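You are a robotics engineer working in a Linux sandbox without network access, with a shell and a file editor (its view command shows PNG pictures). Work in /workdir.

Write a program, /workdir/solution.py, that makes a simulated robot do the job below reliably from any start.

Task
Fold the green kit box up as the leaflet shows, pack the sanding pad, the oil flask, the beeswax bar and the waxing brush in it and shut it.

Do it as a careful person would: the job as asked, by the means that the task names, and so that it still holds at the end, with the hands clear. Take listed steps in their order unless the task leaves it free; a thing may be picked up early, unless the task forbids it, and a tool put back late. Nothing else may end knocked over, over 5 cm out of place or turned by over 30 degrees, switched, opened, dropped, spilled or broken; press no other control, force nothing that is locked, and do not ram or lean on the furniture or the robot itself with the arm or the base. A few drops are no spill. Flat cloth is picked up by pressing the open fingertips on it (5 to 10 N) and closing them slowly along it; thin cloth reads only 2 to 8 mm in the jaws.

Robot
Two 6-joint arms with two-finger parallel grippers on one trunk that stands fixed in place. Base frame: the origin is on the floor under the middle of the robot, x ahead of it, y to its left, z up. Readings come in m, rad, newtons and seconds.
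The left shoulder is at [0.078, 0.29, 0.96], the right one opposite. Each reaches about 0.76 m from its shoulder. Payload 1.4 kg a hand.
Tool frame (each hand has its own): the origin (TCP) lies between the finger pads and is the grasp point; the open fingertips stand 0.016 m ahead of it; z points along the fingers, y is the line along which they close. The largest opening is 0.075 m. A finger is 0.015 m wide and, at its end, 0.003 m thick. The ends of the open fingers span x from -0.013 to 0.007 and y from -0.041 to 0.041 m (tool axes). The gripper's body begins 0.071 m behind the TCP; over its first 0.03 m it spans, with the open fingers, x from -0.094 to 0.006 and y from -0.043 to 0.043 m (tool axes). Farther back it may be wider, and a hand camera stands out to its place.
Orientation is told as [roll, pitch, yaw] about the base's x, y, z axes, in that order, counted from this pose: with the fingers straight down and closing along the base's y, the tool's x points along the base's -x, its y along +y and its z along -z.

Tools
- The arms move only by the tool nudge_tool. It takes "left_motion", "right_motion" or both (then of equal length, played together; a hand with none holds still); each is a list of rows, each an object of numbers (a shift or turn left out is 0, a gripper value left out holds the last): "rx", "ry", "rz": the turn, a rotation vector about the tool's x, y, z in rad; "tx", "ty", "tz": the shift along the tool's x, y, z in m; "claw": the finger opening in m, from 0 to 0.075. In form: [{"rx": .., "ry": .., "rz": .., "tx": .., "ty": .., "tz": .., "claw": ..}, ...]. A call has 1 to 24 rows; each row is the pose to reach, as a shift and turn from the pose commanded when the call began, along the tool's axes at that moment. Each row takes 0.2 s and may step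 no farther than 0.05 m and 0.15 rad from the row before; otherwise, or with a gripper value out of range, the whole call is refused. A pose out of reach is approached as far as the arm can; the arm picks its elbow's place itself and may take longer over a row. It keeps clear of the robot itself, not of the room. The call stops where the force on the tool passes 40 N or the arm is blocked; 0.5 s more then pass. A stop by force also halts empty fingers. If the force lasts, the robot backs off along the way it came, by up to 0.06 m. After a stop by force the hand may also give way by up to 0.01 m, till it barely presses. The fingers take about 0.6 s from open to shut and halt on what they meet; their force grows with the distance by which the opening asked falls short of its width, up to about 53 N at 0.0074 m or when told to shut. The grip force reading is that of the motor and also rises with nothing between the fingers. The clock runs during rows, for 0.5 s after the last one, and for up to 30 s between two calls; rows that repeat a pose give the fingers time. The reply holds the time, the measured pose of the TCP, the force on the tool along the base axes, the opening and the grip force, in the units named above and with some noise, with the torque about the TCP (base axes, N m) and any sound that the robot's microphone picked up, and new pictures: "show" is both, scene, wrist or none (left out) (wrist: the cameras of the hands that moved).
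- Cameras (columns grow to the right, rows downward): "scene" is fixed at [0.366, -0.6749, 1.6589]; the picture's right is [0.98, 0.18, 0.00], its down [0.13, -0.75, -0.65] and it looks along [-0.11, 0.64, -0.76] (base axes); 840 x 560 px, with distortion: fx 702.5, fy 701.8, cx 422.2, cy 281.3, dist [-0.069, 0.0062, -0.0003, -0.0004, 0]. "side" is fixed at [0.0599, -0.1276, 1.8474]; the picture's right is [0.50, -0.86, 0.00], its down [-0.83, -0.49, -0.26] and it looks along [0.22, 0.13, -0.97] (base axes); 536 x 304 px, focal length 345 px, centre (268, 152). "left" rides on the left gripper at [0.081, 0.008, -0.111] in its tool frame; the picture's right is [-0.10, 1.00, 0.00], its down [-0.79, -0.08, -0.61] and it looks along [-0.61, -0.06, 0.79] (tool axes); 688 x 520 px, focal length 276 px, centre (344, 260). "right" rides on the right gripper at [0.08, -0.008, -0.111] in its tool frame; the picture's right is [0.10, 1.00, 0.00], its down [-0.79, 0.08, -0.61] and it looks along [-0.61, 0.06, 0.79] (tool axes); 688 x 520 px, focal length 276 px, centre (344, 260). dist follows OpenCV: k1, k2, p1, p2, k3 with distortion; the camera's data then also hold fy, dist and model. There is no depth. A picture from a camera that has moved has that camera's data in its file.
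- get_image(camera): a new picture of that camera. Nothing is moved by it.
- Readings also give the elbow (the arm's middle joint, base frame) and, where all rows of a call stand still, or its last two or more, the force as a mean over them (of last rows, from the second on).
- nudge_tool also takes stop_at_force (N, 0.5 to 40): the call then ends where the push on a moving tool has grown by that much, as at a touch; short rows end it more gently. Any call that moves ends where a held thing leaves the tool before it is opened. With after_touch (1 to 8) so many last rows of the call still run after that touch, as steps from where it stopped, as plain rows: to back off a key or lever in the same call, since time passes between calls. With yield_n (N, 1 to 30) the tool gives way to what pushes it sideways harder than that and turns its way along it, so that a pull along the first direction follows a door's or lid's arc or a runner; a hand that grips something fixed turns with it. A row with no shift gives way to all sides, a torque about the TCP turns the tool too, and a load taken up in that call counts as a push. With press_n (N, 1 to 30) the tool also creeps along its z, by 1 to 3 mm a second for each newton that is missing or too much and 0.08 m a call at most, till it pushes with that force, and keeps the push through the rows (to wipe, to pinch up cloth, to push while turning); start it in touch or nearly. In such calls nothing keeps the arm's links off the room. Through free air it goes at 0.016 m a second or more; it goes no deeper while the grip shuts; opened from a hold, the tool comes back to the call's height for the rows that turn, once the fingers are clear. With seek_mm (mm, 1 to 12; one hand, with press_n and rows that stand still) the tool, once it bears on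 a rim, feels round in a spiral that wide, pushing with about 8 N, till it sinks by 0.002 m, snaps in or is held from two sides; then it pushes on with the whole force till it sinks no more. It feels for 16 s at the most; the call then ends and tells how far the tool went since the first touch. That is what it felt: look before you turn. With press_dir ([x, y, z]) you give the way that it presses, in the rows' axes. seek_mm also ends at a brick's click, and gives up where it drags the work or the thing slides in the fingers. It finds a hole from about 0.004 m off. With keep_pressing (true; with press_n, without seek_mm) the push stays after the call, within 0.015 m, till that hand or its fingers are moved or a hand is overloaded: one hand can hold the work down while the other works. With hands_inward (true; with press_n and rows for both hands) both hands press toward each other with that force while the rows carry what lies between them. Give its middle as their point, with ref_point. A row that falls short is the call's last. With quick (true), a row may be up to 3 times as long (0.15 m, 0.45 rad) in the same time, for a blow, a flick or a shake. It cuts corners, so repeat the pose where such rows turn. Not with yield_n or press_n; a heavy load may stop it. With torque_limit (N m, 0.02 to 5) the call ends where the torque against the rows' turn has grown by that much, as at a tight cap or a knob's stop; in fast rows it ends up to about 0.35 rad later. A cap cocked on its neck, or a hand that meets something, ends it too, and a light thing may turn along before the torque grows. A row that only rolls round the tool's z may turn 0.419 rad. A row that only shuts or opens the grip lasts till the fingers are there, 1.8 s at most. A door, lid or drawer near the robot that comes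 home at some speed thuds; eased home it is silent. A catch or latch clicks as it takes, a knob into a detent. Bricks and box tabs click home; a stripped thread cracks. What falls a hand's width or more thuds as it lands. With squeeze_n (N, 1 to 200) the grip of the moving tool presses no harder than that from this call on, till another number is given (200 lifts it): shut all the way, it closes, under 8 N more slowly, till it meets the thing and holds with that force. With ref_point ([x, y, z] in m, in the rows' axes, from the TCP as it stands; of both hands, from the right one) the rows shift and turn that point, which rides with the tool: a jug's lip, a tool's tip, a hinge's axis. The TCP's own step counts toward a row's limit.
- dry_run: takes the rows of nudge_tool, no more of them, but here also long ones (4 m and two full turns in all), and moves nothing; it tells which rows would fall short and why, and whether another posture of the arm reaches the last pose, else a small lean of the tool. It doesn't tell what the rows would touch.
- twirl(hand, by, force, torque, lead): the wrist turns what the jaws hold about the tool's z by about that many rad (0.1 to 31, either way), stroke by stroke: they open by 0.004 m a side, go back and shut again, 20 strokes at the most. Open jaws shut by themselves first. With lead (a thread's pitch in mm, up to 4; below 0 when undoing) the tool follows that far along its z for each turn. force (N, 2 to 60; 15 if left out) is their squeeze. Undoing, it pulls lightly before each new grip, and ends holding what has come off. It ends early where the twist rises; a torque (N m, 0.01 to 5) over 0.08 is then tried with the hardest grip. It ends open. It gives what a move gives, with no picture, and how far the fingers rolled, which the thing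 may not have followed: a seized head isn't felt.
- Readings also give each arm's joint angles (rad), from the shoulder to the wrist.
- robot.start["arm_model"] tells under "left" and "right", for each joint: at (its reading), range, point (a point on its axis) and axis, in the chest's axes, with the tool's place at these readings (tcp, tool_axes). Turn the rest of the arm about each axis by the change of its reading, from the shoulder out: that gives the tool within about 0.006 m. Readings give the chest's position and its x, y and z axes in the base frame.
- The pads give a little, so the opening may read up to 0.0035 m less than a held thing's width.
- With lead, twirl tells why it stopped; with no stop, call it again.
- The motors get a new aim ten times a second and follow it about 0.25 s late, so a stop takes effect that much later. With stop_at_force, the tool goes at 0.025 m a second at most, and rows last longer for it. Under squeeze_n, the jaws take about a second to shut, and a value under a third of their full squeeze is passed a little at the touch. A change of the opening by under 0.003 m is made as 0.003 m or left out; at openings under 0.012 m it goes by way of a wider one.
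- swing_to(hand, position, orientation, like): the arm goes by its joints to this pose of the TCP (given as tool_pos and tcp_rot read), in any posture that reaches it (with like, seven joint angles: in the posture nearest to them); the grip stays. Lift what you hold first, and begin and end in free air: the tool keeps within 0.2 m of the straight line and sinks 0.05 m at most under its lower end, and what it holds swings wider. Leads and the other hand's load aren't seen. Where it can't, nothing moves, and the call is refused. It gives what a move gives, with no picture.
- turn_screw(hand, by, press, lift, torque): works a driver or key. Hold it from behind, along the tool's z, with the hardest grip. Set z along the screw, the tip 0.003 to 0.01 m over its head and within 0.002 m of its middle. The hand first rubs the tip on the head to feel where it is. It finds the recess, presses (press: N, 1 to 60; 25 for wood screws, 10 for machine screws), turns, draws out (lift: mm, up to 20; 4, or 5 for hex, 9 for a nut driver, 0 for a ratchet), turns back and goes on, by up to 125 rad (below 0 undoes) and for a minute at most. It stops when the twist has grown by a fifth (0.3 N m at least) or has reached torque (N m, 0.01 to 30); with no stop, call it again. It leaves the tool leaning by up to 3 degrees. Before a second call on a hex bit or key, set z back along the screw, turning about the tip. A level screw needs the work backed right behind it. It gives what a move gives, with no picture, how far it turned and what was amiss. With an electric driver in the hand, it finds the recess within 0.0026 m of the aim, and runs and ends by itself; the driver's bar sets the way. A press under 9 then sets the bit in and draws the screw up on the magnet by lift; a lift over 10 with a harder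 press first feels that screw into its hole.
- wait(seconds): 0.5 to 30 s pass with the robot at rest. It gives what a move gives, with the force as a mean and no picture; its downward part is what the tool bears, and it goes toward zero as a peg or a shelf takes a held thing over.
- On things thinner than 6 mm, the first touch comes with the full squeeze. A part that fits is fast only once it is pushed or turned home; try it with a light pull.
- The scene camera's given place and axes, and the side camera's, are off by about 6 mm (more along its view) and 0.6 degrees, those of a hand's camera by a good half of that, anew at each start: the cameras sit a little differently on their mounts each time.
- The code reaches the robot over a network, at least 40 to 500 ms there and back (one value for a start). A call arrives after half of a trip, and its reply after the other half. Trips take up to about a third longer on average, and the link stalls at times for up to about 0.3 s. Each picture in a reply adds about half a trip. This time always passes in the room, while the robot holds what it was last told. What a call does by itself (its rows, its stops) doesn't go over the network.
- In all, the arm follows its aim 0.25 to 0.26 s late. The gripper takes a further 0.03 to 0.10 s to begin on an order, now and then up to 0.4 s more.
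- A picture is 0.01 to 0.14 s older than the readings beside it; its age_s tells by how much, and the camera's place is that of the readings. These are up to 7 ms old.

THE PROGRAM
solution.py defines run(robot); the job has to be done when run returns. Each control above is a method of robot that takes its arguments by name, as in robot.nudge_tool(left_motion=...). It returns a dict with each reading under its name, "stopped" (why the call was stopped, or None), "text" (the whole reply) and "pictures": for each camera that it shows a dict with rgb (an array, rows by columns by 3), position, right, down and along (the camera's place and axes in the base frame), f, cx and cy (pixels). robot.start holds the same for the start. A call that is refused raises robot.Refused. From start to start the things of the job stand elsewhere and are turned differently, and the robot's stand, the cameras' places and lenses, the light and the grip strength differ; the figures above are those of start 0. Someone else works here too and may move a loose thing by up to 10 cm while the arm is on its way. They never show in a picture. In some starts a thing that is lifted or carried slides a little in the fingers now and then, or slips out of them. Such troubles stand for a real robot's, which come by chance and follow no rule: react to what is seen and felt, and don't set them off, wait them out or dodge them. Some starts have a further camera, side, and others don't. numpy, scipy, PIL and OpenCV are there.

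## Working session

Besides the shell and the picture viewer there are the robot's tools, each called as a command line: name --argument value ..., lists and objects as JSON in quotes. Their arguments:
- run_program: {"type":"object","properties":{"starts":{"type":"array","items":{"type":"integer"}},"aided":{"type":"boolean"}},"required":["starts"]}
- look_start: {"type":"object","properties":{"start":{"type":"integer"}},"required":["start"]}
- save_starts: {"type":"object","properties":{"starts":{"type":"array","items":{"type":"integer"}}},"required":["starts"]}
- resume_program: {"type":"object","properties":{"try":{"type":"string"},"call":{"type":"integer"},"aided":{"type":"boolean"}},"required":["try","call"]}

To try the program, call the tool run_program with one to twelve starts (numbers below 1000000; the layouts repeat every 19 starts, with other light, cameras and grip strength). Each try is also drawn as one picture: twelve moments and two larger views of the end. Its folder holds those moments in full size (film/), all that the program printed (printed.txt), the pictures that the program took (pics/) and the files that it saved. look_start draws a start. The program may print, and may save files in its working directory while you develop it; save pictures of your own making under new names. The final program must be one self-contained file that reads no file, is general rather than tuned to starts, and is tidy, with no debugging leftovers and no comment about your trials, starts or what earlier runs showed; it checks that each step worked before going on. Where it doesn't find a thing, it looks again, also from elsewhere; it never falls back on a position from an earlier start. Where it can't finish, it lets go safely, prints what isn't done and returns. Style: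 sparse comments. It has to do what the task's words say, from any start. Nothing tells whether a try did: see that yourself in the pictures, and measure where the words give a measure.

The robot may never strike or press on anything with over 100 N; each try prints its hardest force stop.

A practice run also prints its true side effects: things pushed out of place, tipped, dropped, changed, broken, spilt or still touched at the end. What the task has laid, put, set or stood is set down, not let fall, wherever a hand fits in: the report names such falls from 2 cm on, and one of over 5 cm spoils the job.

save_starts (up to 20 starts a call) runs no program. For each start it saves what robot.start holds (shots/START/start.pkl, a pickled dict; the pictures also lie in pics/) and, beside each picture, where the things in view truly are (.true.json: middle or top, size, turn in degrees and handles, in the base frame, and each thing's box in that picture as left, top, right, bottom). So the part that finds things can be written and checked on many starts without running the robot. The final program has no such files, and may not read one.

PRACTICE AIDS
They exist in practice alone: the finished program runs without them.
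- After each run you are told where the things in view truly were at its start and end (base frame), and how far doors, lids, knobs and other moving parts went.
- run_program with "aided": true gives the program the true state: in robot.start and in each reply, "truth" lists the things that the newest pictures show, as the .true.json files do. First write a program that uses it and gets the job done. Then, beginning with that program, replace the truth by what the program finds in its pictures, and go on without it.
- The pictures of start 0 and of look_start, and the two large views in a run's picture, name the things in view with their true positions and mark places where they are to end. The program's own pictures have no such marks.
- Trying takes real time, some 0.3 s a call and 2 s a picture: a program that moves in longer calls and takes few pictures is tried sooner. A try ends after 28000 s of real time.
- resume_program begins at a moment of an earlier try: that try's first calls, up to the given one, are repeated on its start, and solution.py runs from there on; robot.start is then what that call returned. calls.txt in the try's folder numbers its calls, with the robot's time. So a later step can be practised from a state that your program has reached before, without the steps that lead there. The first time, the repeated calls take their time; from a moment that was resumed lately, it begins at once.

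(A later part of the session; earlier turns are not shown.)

View /workdir/tmp/m0.png

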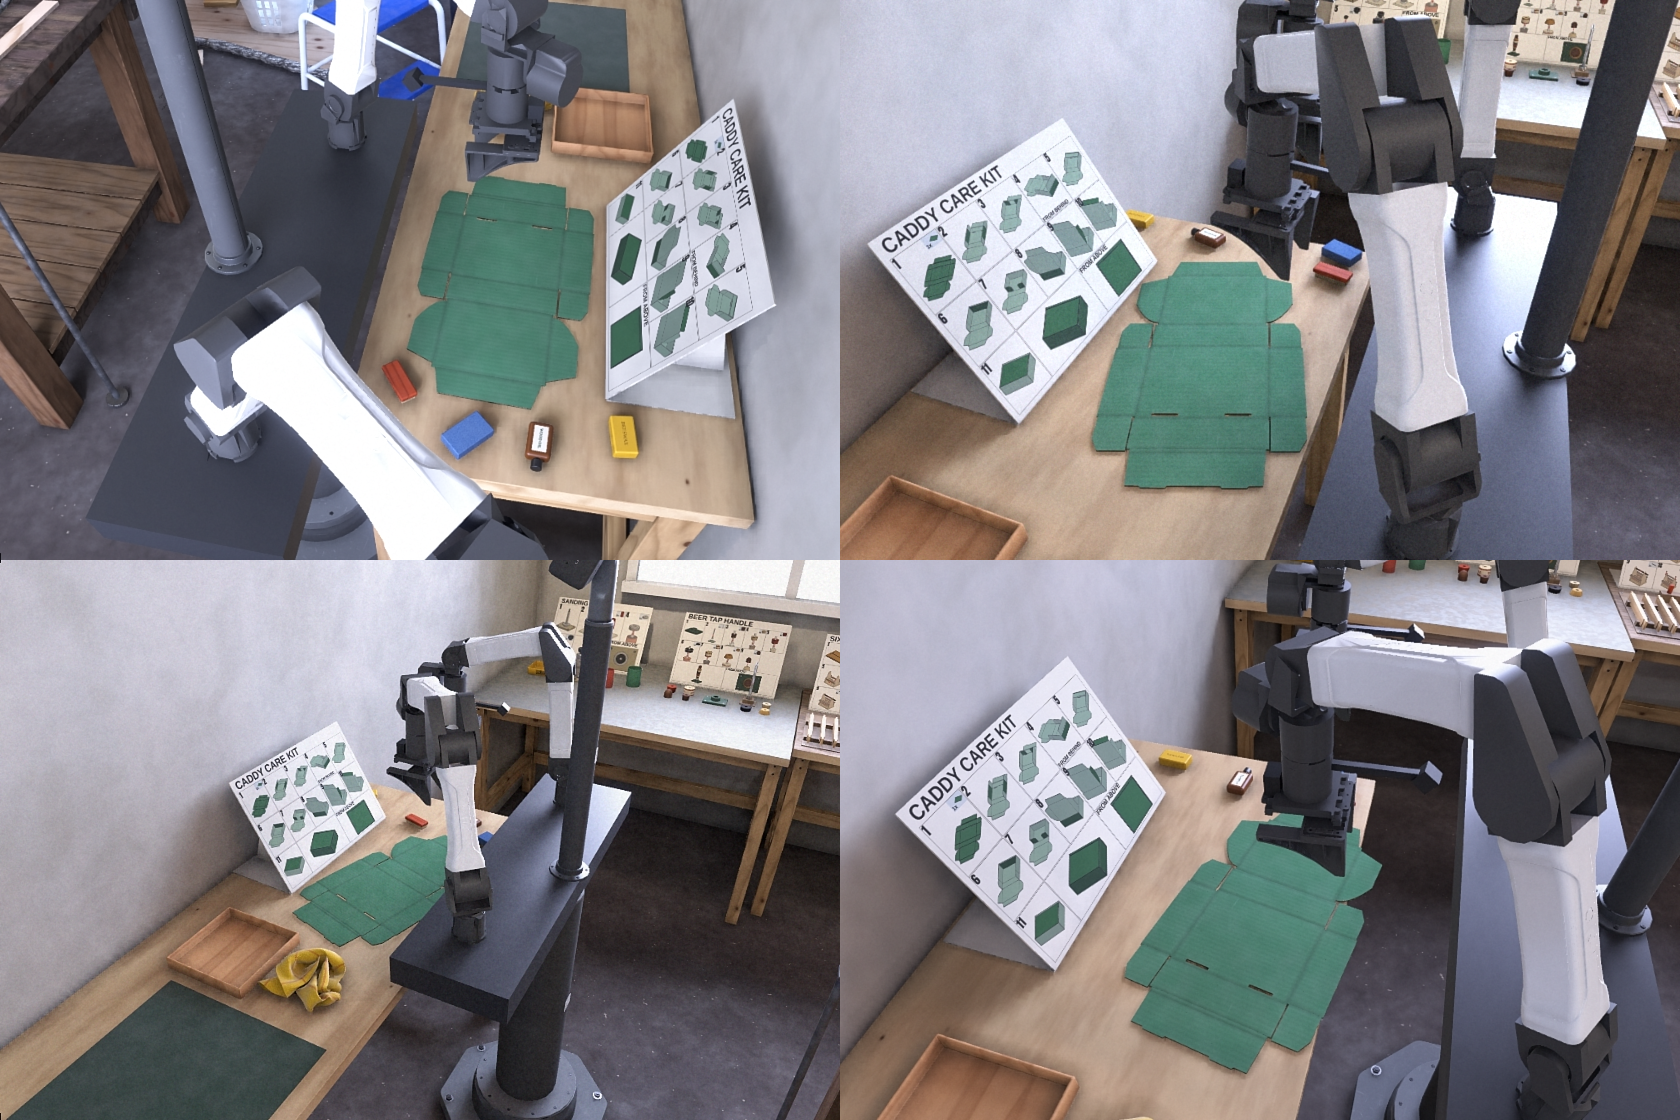

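View /workdir/tmp/m1.png

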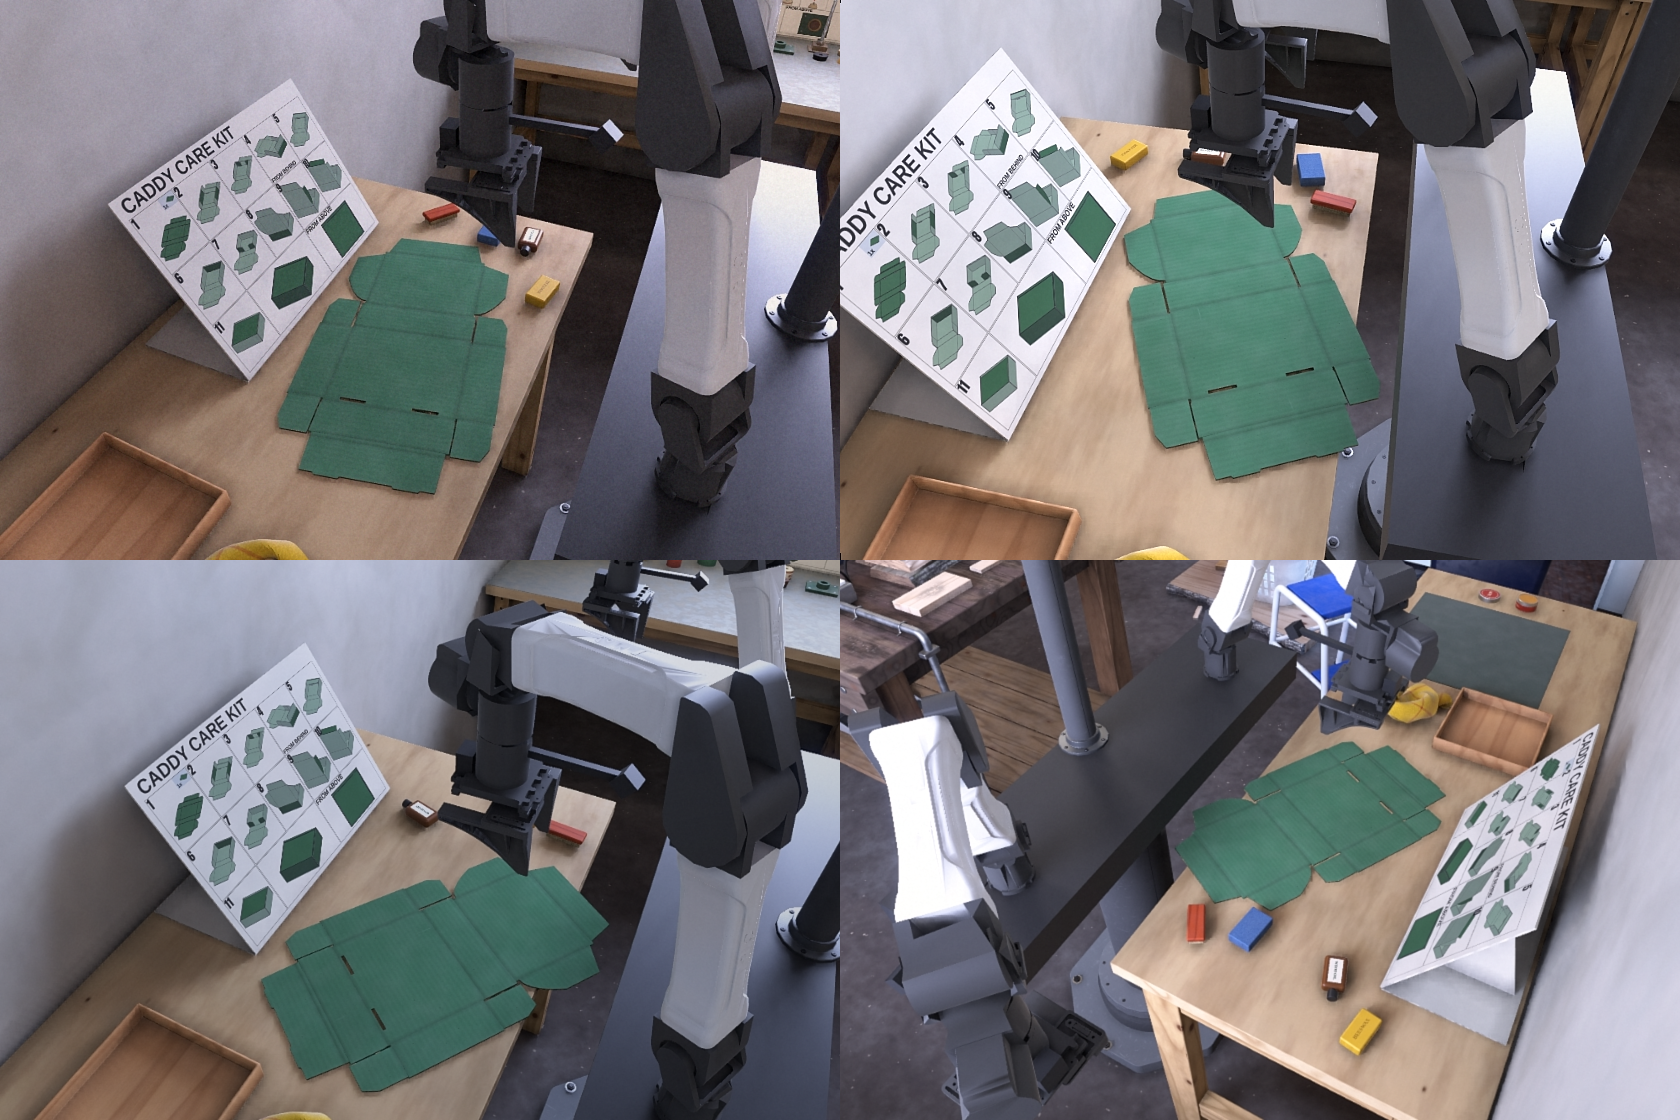

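View /workdir/tmp/m2.png

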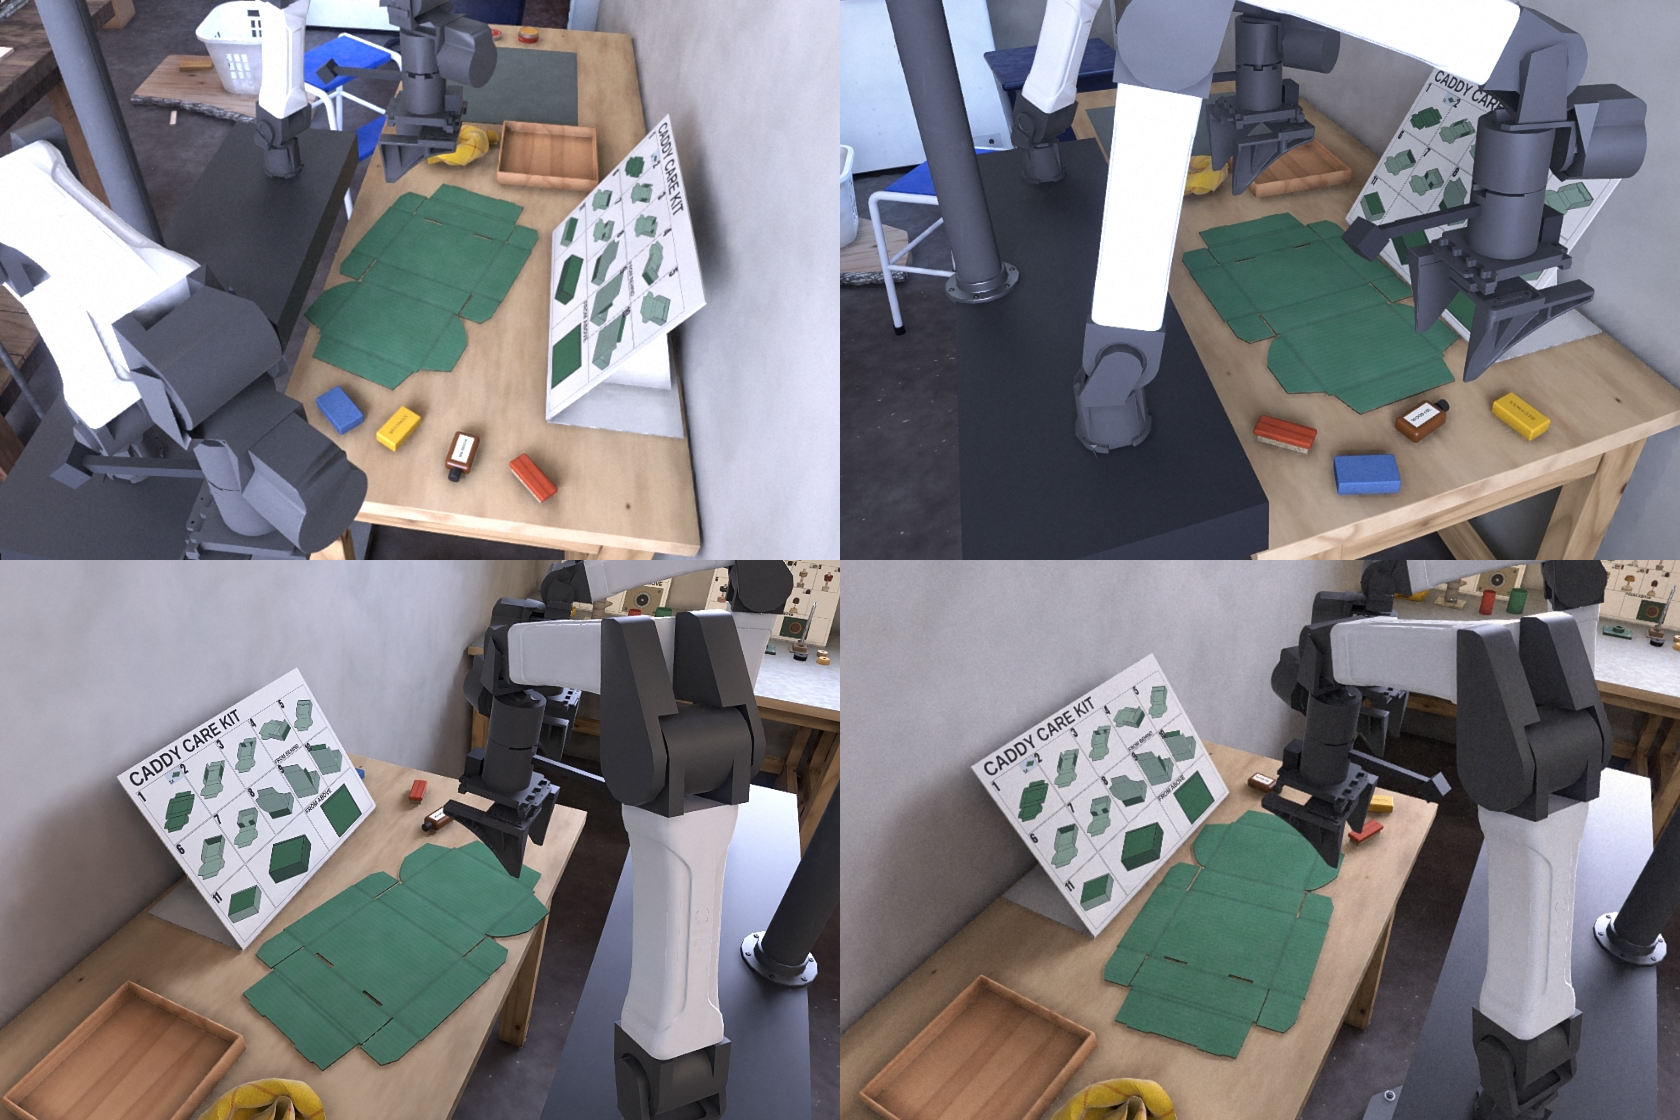

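View /workdir/tmp/m3.png

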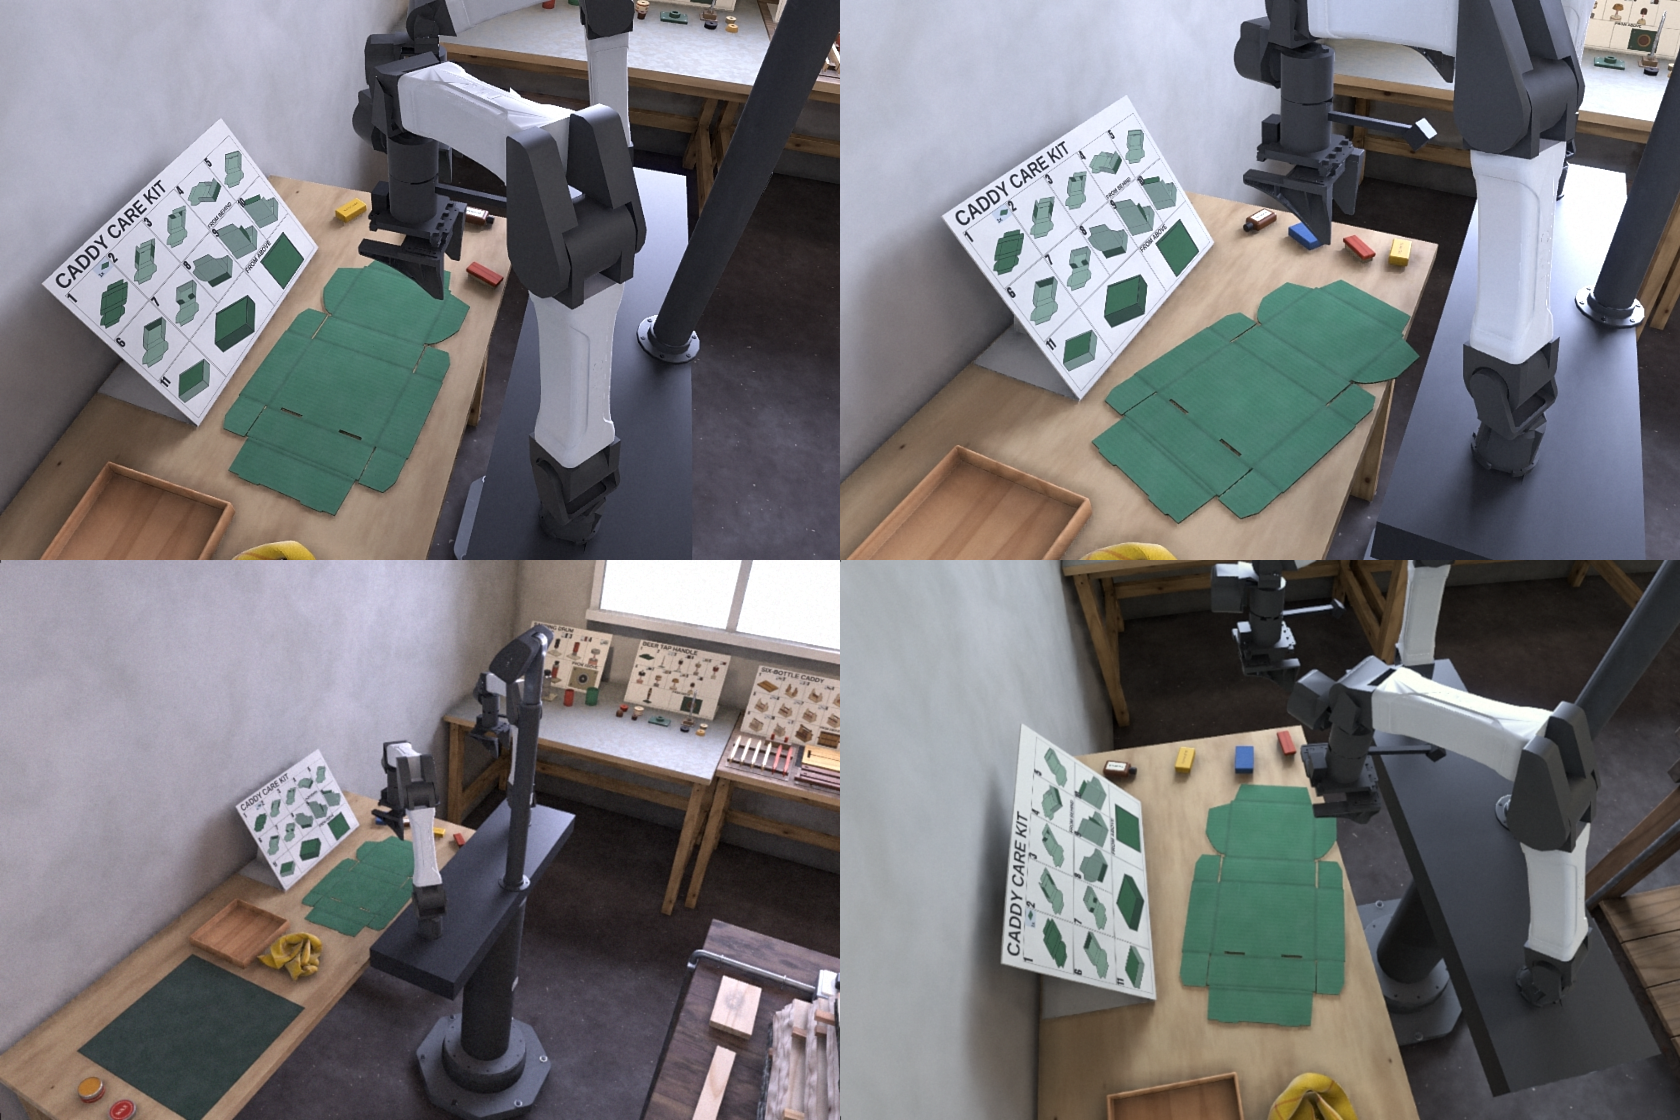

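View /workdir/tmp/m4.png

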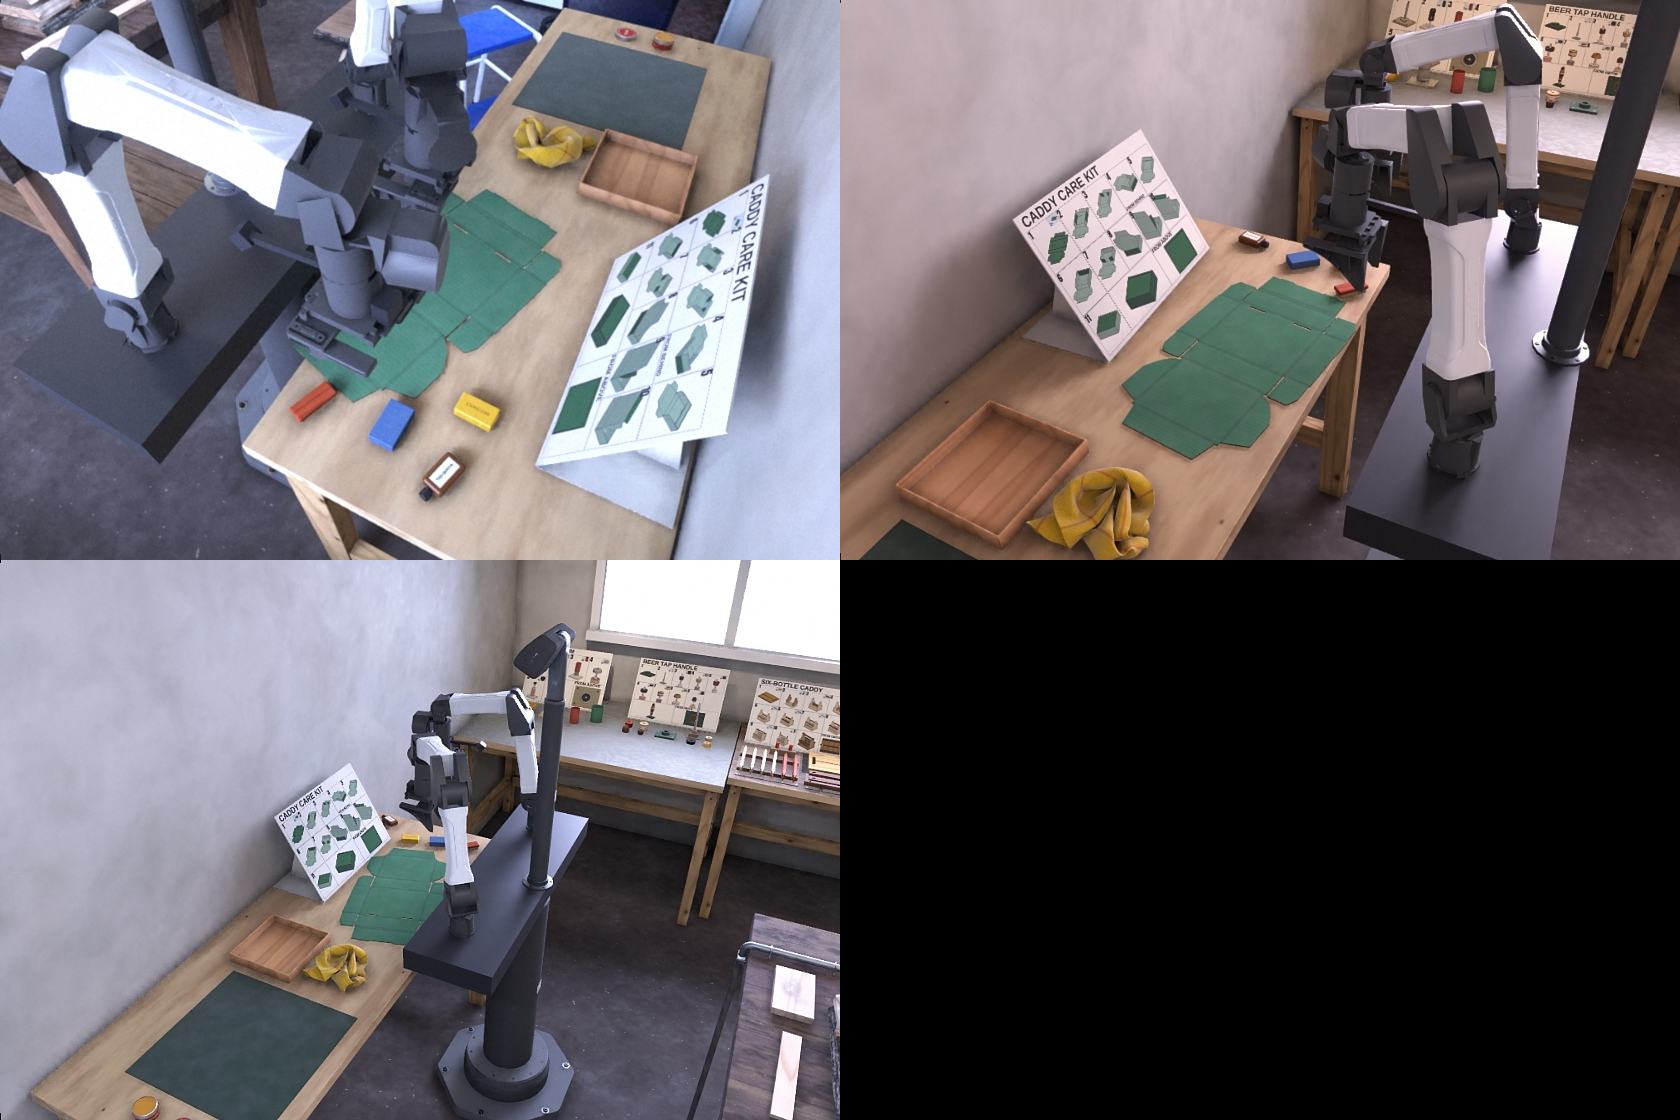

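```bash
cd /workdir; python3 -c "
import importlib
for m in ['mujoco','matplotlib','numba','sklearn','skimage','torch','scipy','cv2','numpy','trimesh']:
    try: print(m, importlib.import_module(m).__version__)
    except Exception as e: print(m,'no')
"; which gcc g++ cc; python3 -c "
import json
for s in (1,5,15,17):
  for c in ('scene',):
    t=json.load(open(f'/workdir/shots/{s}/pics/000_{c}.true.json'))['things']
    print(s,[x['name'].replace('green kit box','') for x in t])
import glob,collections
n=collections.Counter()
for f in glob.glob('/workdir/shots/*/pics/*.true.json'):
    for x in json.load(open(f))['things']: n[x['name']]+=1
print(n)
"
cat > solution.py <<'EOF'
import numpy as np, cv2
from scipy.spatial.transform import Rotation as Rot

DOWN = np.diag([-1.0, 1.0, -1.0])
def rpy(a): return Rot.from_euler('xyz', a).as_matrix() @ DOWN

def run(robot):
    r = robot.start
    P = np.array(r['left_tool_pos']); R = rpy(r['left_tcp_rot'])
    def go(p, Rn, show='wrist'):
        nonlocal P, R
        d = R.T @ (np.array(p) - P); w = Rot.from_matrix(R.T @ Rn).as_rotvec()
        n = int(max(np.linalg.norm(d) / 0.03, np.linalg.norm(w) / 0.1)) + 1
        rows = [dict(zip(['tx', 'ty', 'tz', 'rx', 'ry', 'rz'], map(float, np.r_[d, w] * (i + 1) / n))) for i in range(n)]
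        o = robot.nudge_tool(left_motion=rows + rows[-1:] * 2, show=show)
        P, R = np.array(p), Rn
        print(o['text'], list(o.keys()))
        return o
    for p in ([0.52, 0.22, 0.93], [0.52, 0.1, 0.93], [0.52, -0.02, 0.93]):
        go(p, rpy([0, -0.9, 0]))
EOF
```

```text
mujoco 3.10.0
matplotlib no
numba no
sklearn no
skimage no
torch no
scipy 1.16.1
cv2 4.12.0
numpy 2.3.5
trimesh no
1 ['', 'sanding pad', ' inside', 'oil flask', 'beeswax bar', 'waxing brush', ' right side', ' right back ear', ' right front ear', ' back wall', ' right lid wing', ' front wall', ' wall top', ' inner wall', ' lid flap', ' lid']
5 ['', 'sanding pad', ' inside', 'oil flask', 'beeswax bar', 'waxing brush', ' back wall', ' right side', ' right back ear', ' right lid wing', ' front wall', ' right front ear', ' lid flap', ' lid', ' left side', ' wall top']
15 ['', 'sanding pad', ' inside', 'oil flask', 'beeswax bar', 'waxing brush', ' right back ear', ' right lid wing', ' right side', ' lid flap', ' back wall', ' lid', ' right front ear', ' left lid wing', ' left back ear', ' front wall']
17 ['', 'sanding pad', ' inside', 'oil flask', 'beeswax bar', 'waxing brush', ' left side', ' left front ear', ' left back ear', ' inner wall', ' front wall', ' wall top', ' back wall', ' left lid wing', ' lid', ' right side']
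Counter({'green kit box': 76, 'sanding pad': 76, 'green kit box inside': 76, 'oil flask': 76, 'beeswax bar': 76, 'waxing brush': 76, 'green kit box right side': 76, 'green kit box back wall': 76, 'green kit box lid': 76, 'green kit box right back ear': 72, 'green kit box right lid wing': 68, 'green kit box front wall': 68, 'green kit box lid flap': 60, 'green kit box right front ear': 60, 'green kit box left back ear': 48, 'green kit box wall top': 44, 'green kit box left lid wing': 44, 'green kit box left side': 40, 'green kit box inner wall': 24, 'green kit box left front ear': 4})which: no gcc in (/usr/local/sbin:/usr/local/bin:/usr/sbin:/usr/bin:/sbin:/bin)
which: no g++ in (/usr/local/sbin:/usr/local/bin:/usr/sbin:/usr/bin:/sbin:/bin)
which: no cc in (/usr/local/sbin:/usr/local/bin:/usr/sbin:/usr/bin:/sbin:/bin)
```

```bash
cd /workdir; cat > tmp/rect.py <<'EOF'
import cv2,numpy as np
im=cv2.imread('shots/1/pics/000_scene.png')
src=np.float32([[28,243],[222,119],[318,262],[180,422]])
dst=np.float32([[0,0],[1500,0],[1500,1100],[0,1100]])
cv2.imwrite('tmp/a.png',cv2.warpPerspective(im,cv2.getPerspectiveTransform(src,dst),(1500,1100),flags=cv2.INTER_CUBIC))
EOF
python3 tmp/rect.py
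```

```text
(no output)
```

View /workdir/tmp/a.png

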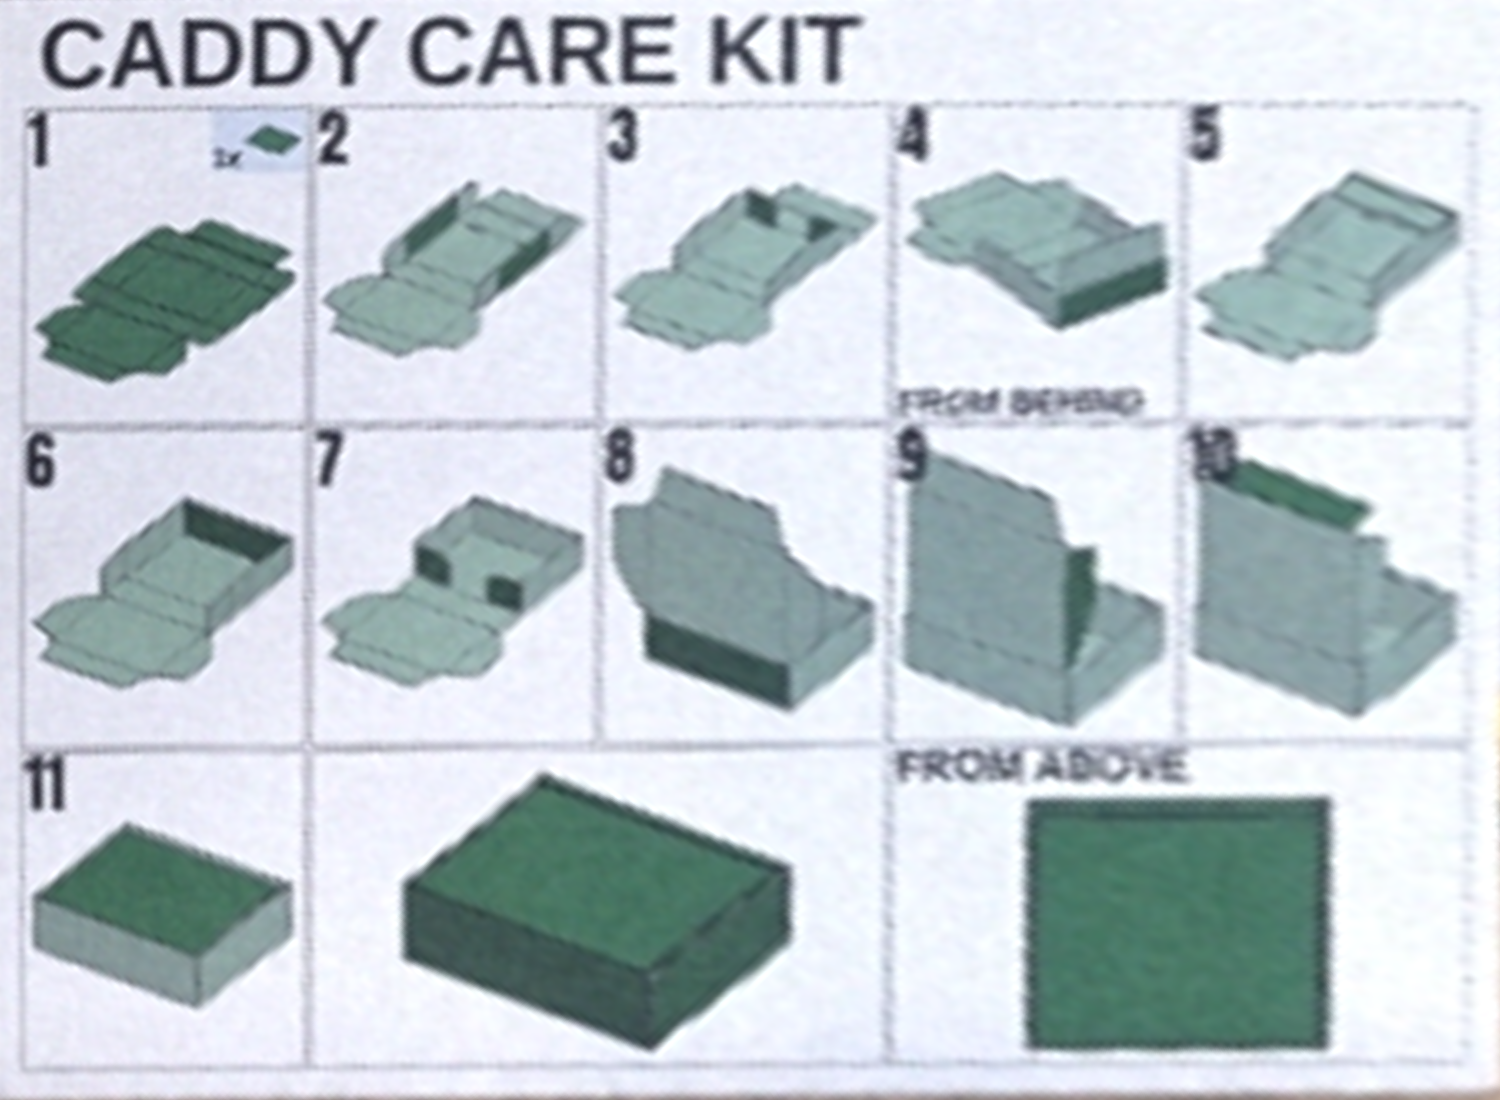

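```bash
cd /workdir; cat > tmp/geo.py <<'EOF'
import json,glob,collections,numpy as np
acc=collections.defaultdict(lambda: collections.defaultdict(list))
for f in glob.glob('/workdir/shots/*/pics/*.true.json'):
    T=json.load(open(f))['things']
    b=T[0]; assert b['name']=='green kit box'
    D={x['name']:x for x in T}
    c=np.array(b['centre'])
    l=np.array(D['green kit box lid']['centre'])-c
    ey=-l/np.linalg.norm(l); ex=np.array([ey[1],-ey[0],0]); R=np.c_[ex,ey,[0,0,1]]
    for x in T:
        if 'moves' in x:
            a=acc[x['name']]
            a['centre'].append(R.T@(x['centre']-c)); a['pivot'].append(R.T@(x['pivot']-c)); a['axis'].append(R.T@np.array(x['axis']))
            a['so'].append(x['shut_open'])
            if 'handles' in x: a['h'].append(R.T@(x['handles'][0]-c))
np.set_printoptions(precision=1,suppress=True)
for k,a in acc.items():
    print(k[14:], {q:(np.mean(v,0)*(1000 if q not in('axis','so') else 1)) for q,v in a.items()})
EOF
python3 tmp/geo.py
cat > tmp/top.py <<'EOF'
import json,pickle,cv2,numpy as np,sys
s=int(sys.argv[1])
d=pickle.load(open(f'shots/{s}/start.pkl','rb')); p=d['pictures']['scene']
T=json.load(open(f'shots/{s}/pics/000_scene.true.json'))['things']; D={x['name']:x for x in T}
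c=np.array(T[0]['centre']); l=np.array(D['green kit box lid']['centre'])-c
ey=-l/np.linalg.norm(l); ex=np.array([ey[1],-ey[0],0])
S=3
u,v=np.meshgrid(np.arange(-340*S,220*S)/S/1000,np.arange(-170*S,170*S)/S/1000)
W=c+u[...,None]*ey+v[...,None]*ex; W[...,2]=0.743
Q=(W-p['position'])@np.array([p['right'],p['down'],p['along']]).T
x,y=Q[...,0]/Q[...,2],Q[...,1]/Q[...,2]; r2=x*x+y*y;k=p['dist']; f=1+k[0]*r2+k[1]*r2*r2
im=cv2.remap(p['rgb'],(x*f*p['f']+p['cx']-.5).astype('f4'),(y*f*p['fy']+p['cy']-.5).astype('f4'),cv2.INTER_CUBIC)
cv2.imwrite('tmp/a.png',im[...,::-1])
EOF
python3 tmp/top.py 0
```

```text
right side {'centre': array([-118.1,    0. ,    0. ]), 'pivot': array([-91.4,   0. ,   0. ]), 'axis': array([-0.,  1.,  0.]), 'so': array([90.,  0.])}
right back ear {'centre': array([-118. , -100. ,    0.1]), 'pivot': array([-118.7,  -70.5,    0. ]), 'axis': array([-1., -0.,  0.]), 'so': array([90.,  0.]), 'h': array([-113.7, -122.6,    0.1])}
lid flap {'centre': array([   0.1, -287. ,    0. ]), 'pivot': array([   0.2, -264.9,    0. ]), 'axis': array([-1., -0.,  0.]), 'so': array([90.,  0.]), 'h': array([   0.2, -302.1,    0. ])}
back wall {'centre': array([   0.2, -100.6,    0. ]), 'pivot': array([  0.1, -74.1,   0. ]), 'axis': array([-1., -0.,  0.]), 'so': array([90.,  0.])}
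right front ear {'centre': array([-117.8,  100.2,    0. ]), 'pivot': array([-118.7,   70.9,    0. ]), 'axis': array([1., 0., 0.]), 'so': array([90.,  0.]), 'h': array([-113.7,  123.1,    0. ])}
right lid wing {'centre': array([-107. , -199.4,    0. ]), 'pivot': array([ -87. , -196.3,    0. ]), 'axis': array([-0.,  1.,  0.]), 'so': array([90.,  0.]), 'h': array([-124. , -212.1,    0. ])}
lid {'centre': array([  -0. , -196.2,    0. ]), 'pivot': array([   0. , -127.1,    0. ]), 'axis': array([-1., -0.,  0.]), 'so': array([90.,  0.])}
front wall {'centre': array([  0.2, 100.9,   0. ]), 'pivot': array([ 0.1, 74.1,  0. ]), 'axis': array([1., 0., 0.]), 'so': array([90.,  0.])}
wall top {'centre': array([ -0.1, 130.9,   0. ]), 'pivot': array([  0.1, 127. ,   0. ]), 'axis': array([1., 0., 0.]), 'so': array([90.,  0.])}
left lid wing {'centre': array([ 107.3, -199.5,    0. ]), 'pivot': array([  87.2, -196.4,    0. ]), 'axis': array([ 0., -1.,  0.]), 'so': array([90.,  0.]), 'h': array([ 124. , -212.2,    0. ])}
left back ear {'centre': array([118. , -99.9,   0.1]), 'pivot': array([118.8, -70.8,   0. ]), 'axis': array([-1., -0.,  0.]), 'so': array([90.,  0.]), 'h': array([ 107.4, -122.7,    0.1])}
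left side {'centre': array([118.1,   0.1,   0. ]), 'pivot': array([91.6,  0.1,  0. ]), 'axis': array([ 0., -1.,  0.]), 'so': array([90.,  0.])}
left front ear {'centre': array([117.7, 100.1,   0. ]), 'pivot': array([118.2,  71. ,   0. ]), 'axis': array([1., 0., 0.]), 'so': array([90.,  0.]), 'h': array([106.8, 123. ,   0. ])}
inner wall {'centre': array([ -0. , 160.2,   0. ]), 'pivot': array([ -0., 134.,   0.]), 'axis': array([1., 0., 0.]), 'so': array([90.,  0.]), 'h': array([ -0.2, 178.3,   0. ])}
```

View /workdir/tmp/a.png

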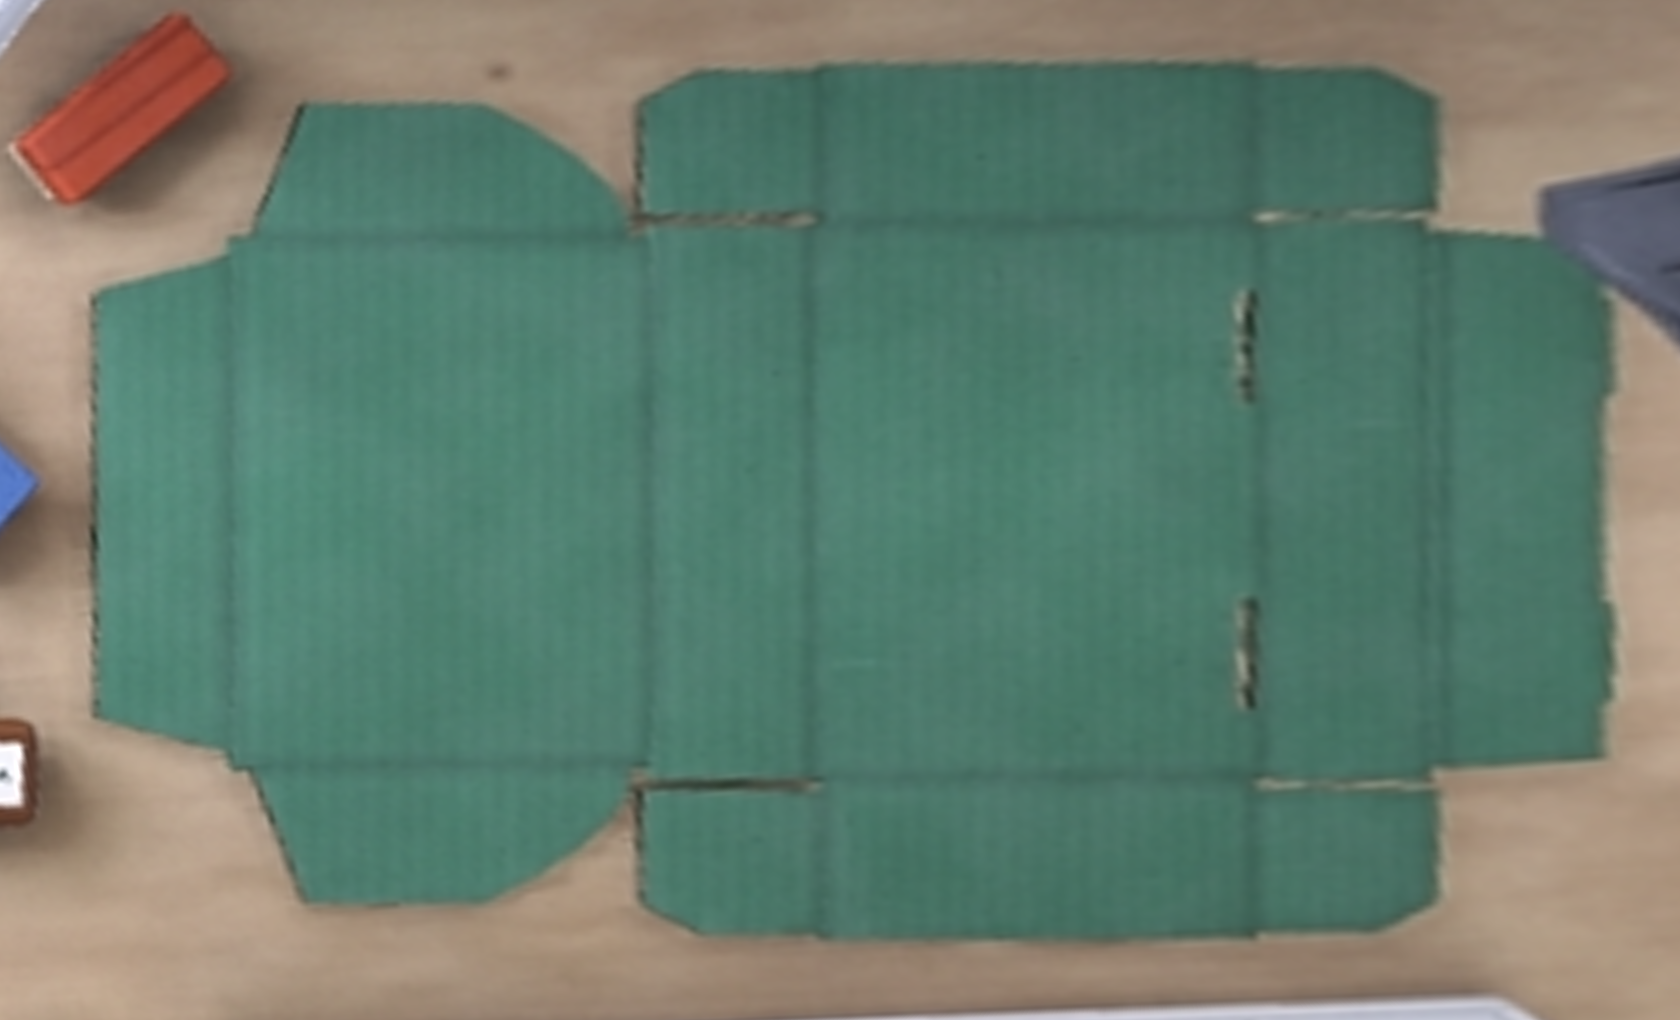

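```bash
cd /workdir; cat > solution.py <<'EOF'
import numpy as np, cv2, pickle
from scipy.spatial.transform import Rotation as Rot

DOWN = np.diag([-1.0, 1.0, -1.0])
def rpy(a): return Rot.from_euler('xyz', a).as_matrix() @ DOWN

def run(robot):
    r = robot.start
    print([m for m in dir(robot) if not m.startswith('_')])
    S = {h: [np.array(r[h+'_tool_pos']), rpy(r[h+'_tcp_rot'])] for h in ('left', 'right')}
    log = []
    def go(h, p, Rn, show='none', claw=None):
        P, R = S[h]
        d = R.T @ (np.array(p) - P); w = Rot.from_matrix(R.T @ Rn).as_rotvec()
        n = int(max(np.linalg.norm(d) / 0.03, np.linalg.norm(w) / 0.12)) + 1
        rows = [dict(zip(['tx', 'ty', 'tz', 'rx', 'ry', 'rz'], map(float, np.r_[d, w] * (i + 1) / n))) for i in range(n)]
        if claw is not None: rows[0]['claw'] = claw
        o = robot.nudge_tool(**{h+'_motion': rows + rows[-1:] * 2}, show=show)
        S[h] = [np.array(p), Rn]
        print(h, p, 'err', np.round((np.array(o[h+'_tool_pos'])-p)*1000,1), np.round(np.degrees(Rot.from_matrix(rpy(o[h+'_tcp_rot'])@Rn.T).as_rotvec()),1), o[h+'_wrist_force'], o['stopped'], o['time'])
        log.append(o)
        return o
    o = robot.dry_run(left_motion=[dict(tx=0.0)]); print({k:v for k,v in o.items() if k!='pictures'})
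    o = robot.dry_run(left_motion=[dict(tx=-0.2),dict(tx=-1.0)]); print(o['text'])
    o = go('left', [0.4, 0.25, 0.9], rpy([0,0,0]), 'both'); print(o['text']); print(o.keys())
    go('left', [0.4, 0.1, 0.9], rpy([0,0,0]))
    go('left', [0.4, 0.1, 0.8], rpy([0,0,0]))
    go('left', [0.3, 0.1, 0.8], rpy([0,0,0]))
    go('left', [0.45, 0.1, 0.8], rpy([0,0,0]))
    go('left', [0.45, 0.1, 0.81], rpy([0,0,0]))
    go('left', [0.45, 0.1, 0.82], rpy([0,0,0]))
    go('left', [0.45, 0.1, 0.83], rpy([0,0,0]))
    go('left', [0.45, 0.11, 0.83], rpy([0,0,0]))
    go('left', [0.45, 0.12, 0.83], rpy([0,0,0]))
    go('left', [0.44, 0.12, 0.83], rpy([0,0,0]))
    go('left', [0.43, 0.12, 0.83], rpy([0,0,0]))
    go('left', [0.38, 0.0, 0.85], rpy([0,0,0]))
    go('right', [0.36, -0.3, 0.95], rpy([0,0,0]))
    go('right', [0.38, -0.15, 0.90], rpy([0.9,0,0])@Rot.from_rotvec([0,0,-np.pi/2]).as_matrix(), 'both')
    go('left', [0.38, -0.08, 0.95], rpy([0,0,0]), claw=0.0)
    robot.get_image(camera='right'); robot.get_image(camera='left')
    go('left', [0.38, -0.08, 0.95], rpy([0,0,np.pi/2]), claw=0.0)
    robot.get_image(camera='right')
    o=go('left', [0.38, -0.08, 0.95], rpy([0,0,np.pi/2]), claw=0.075)
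    o=robot.get_image(camera='right'); print(o.keys(), o['text'][:300])
EOF
```

```text
(no output)
```

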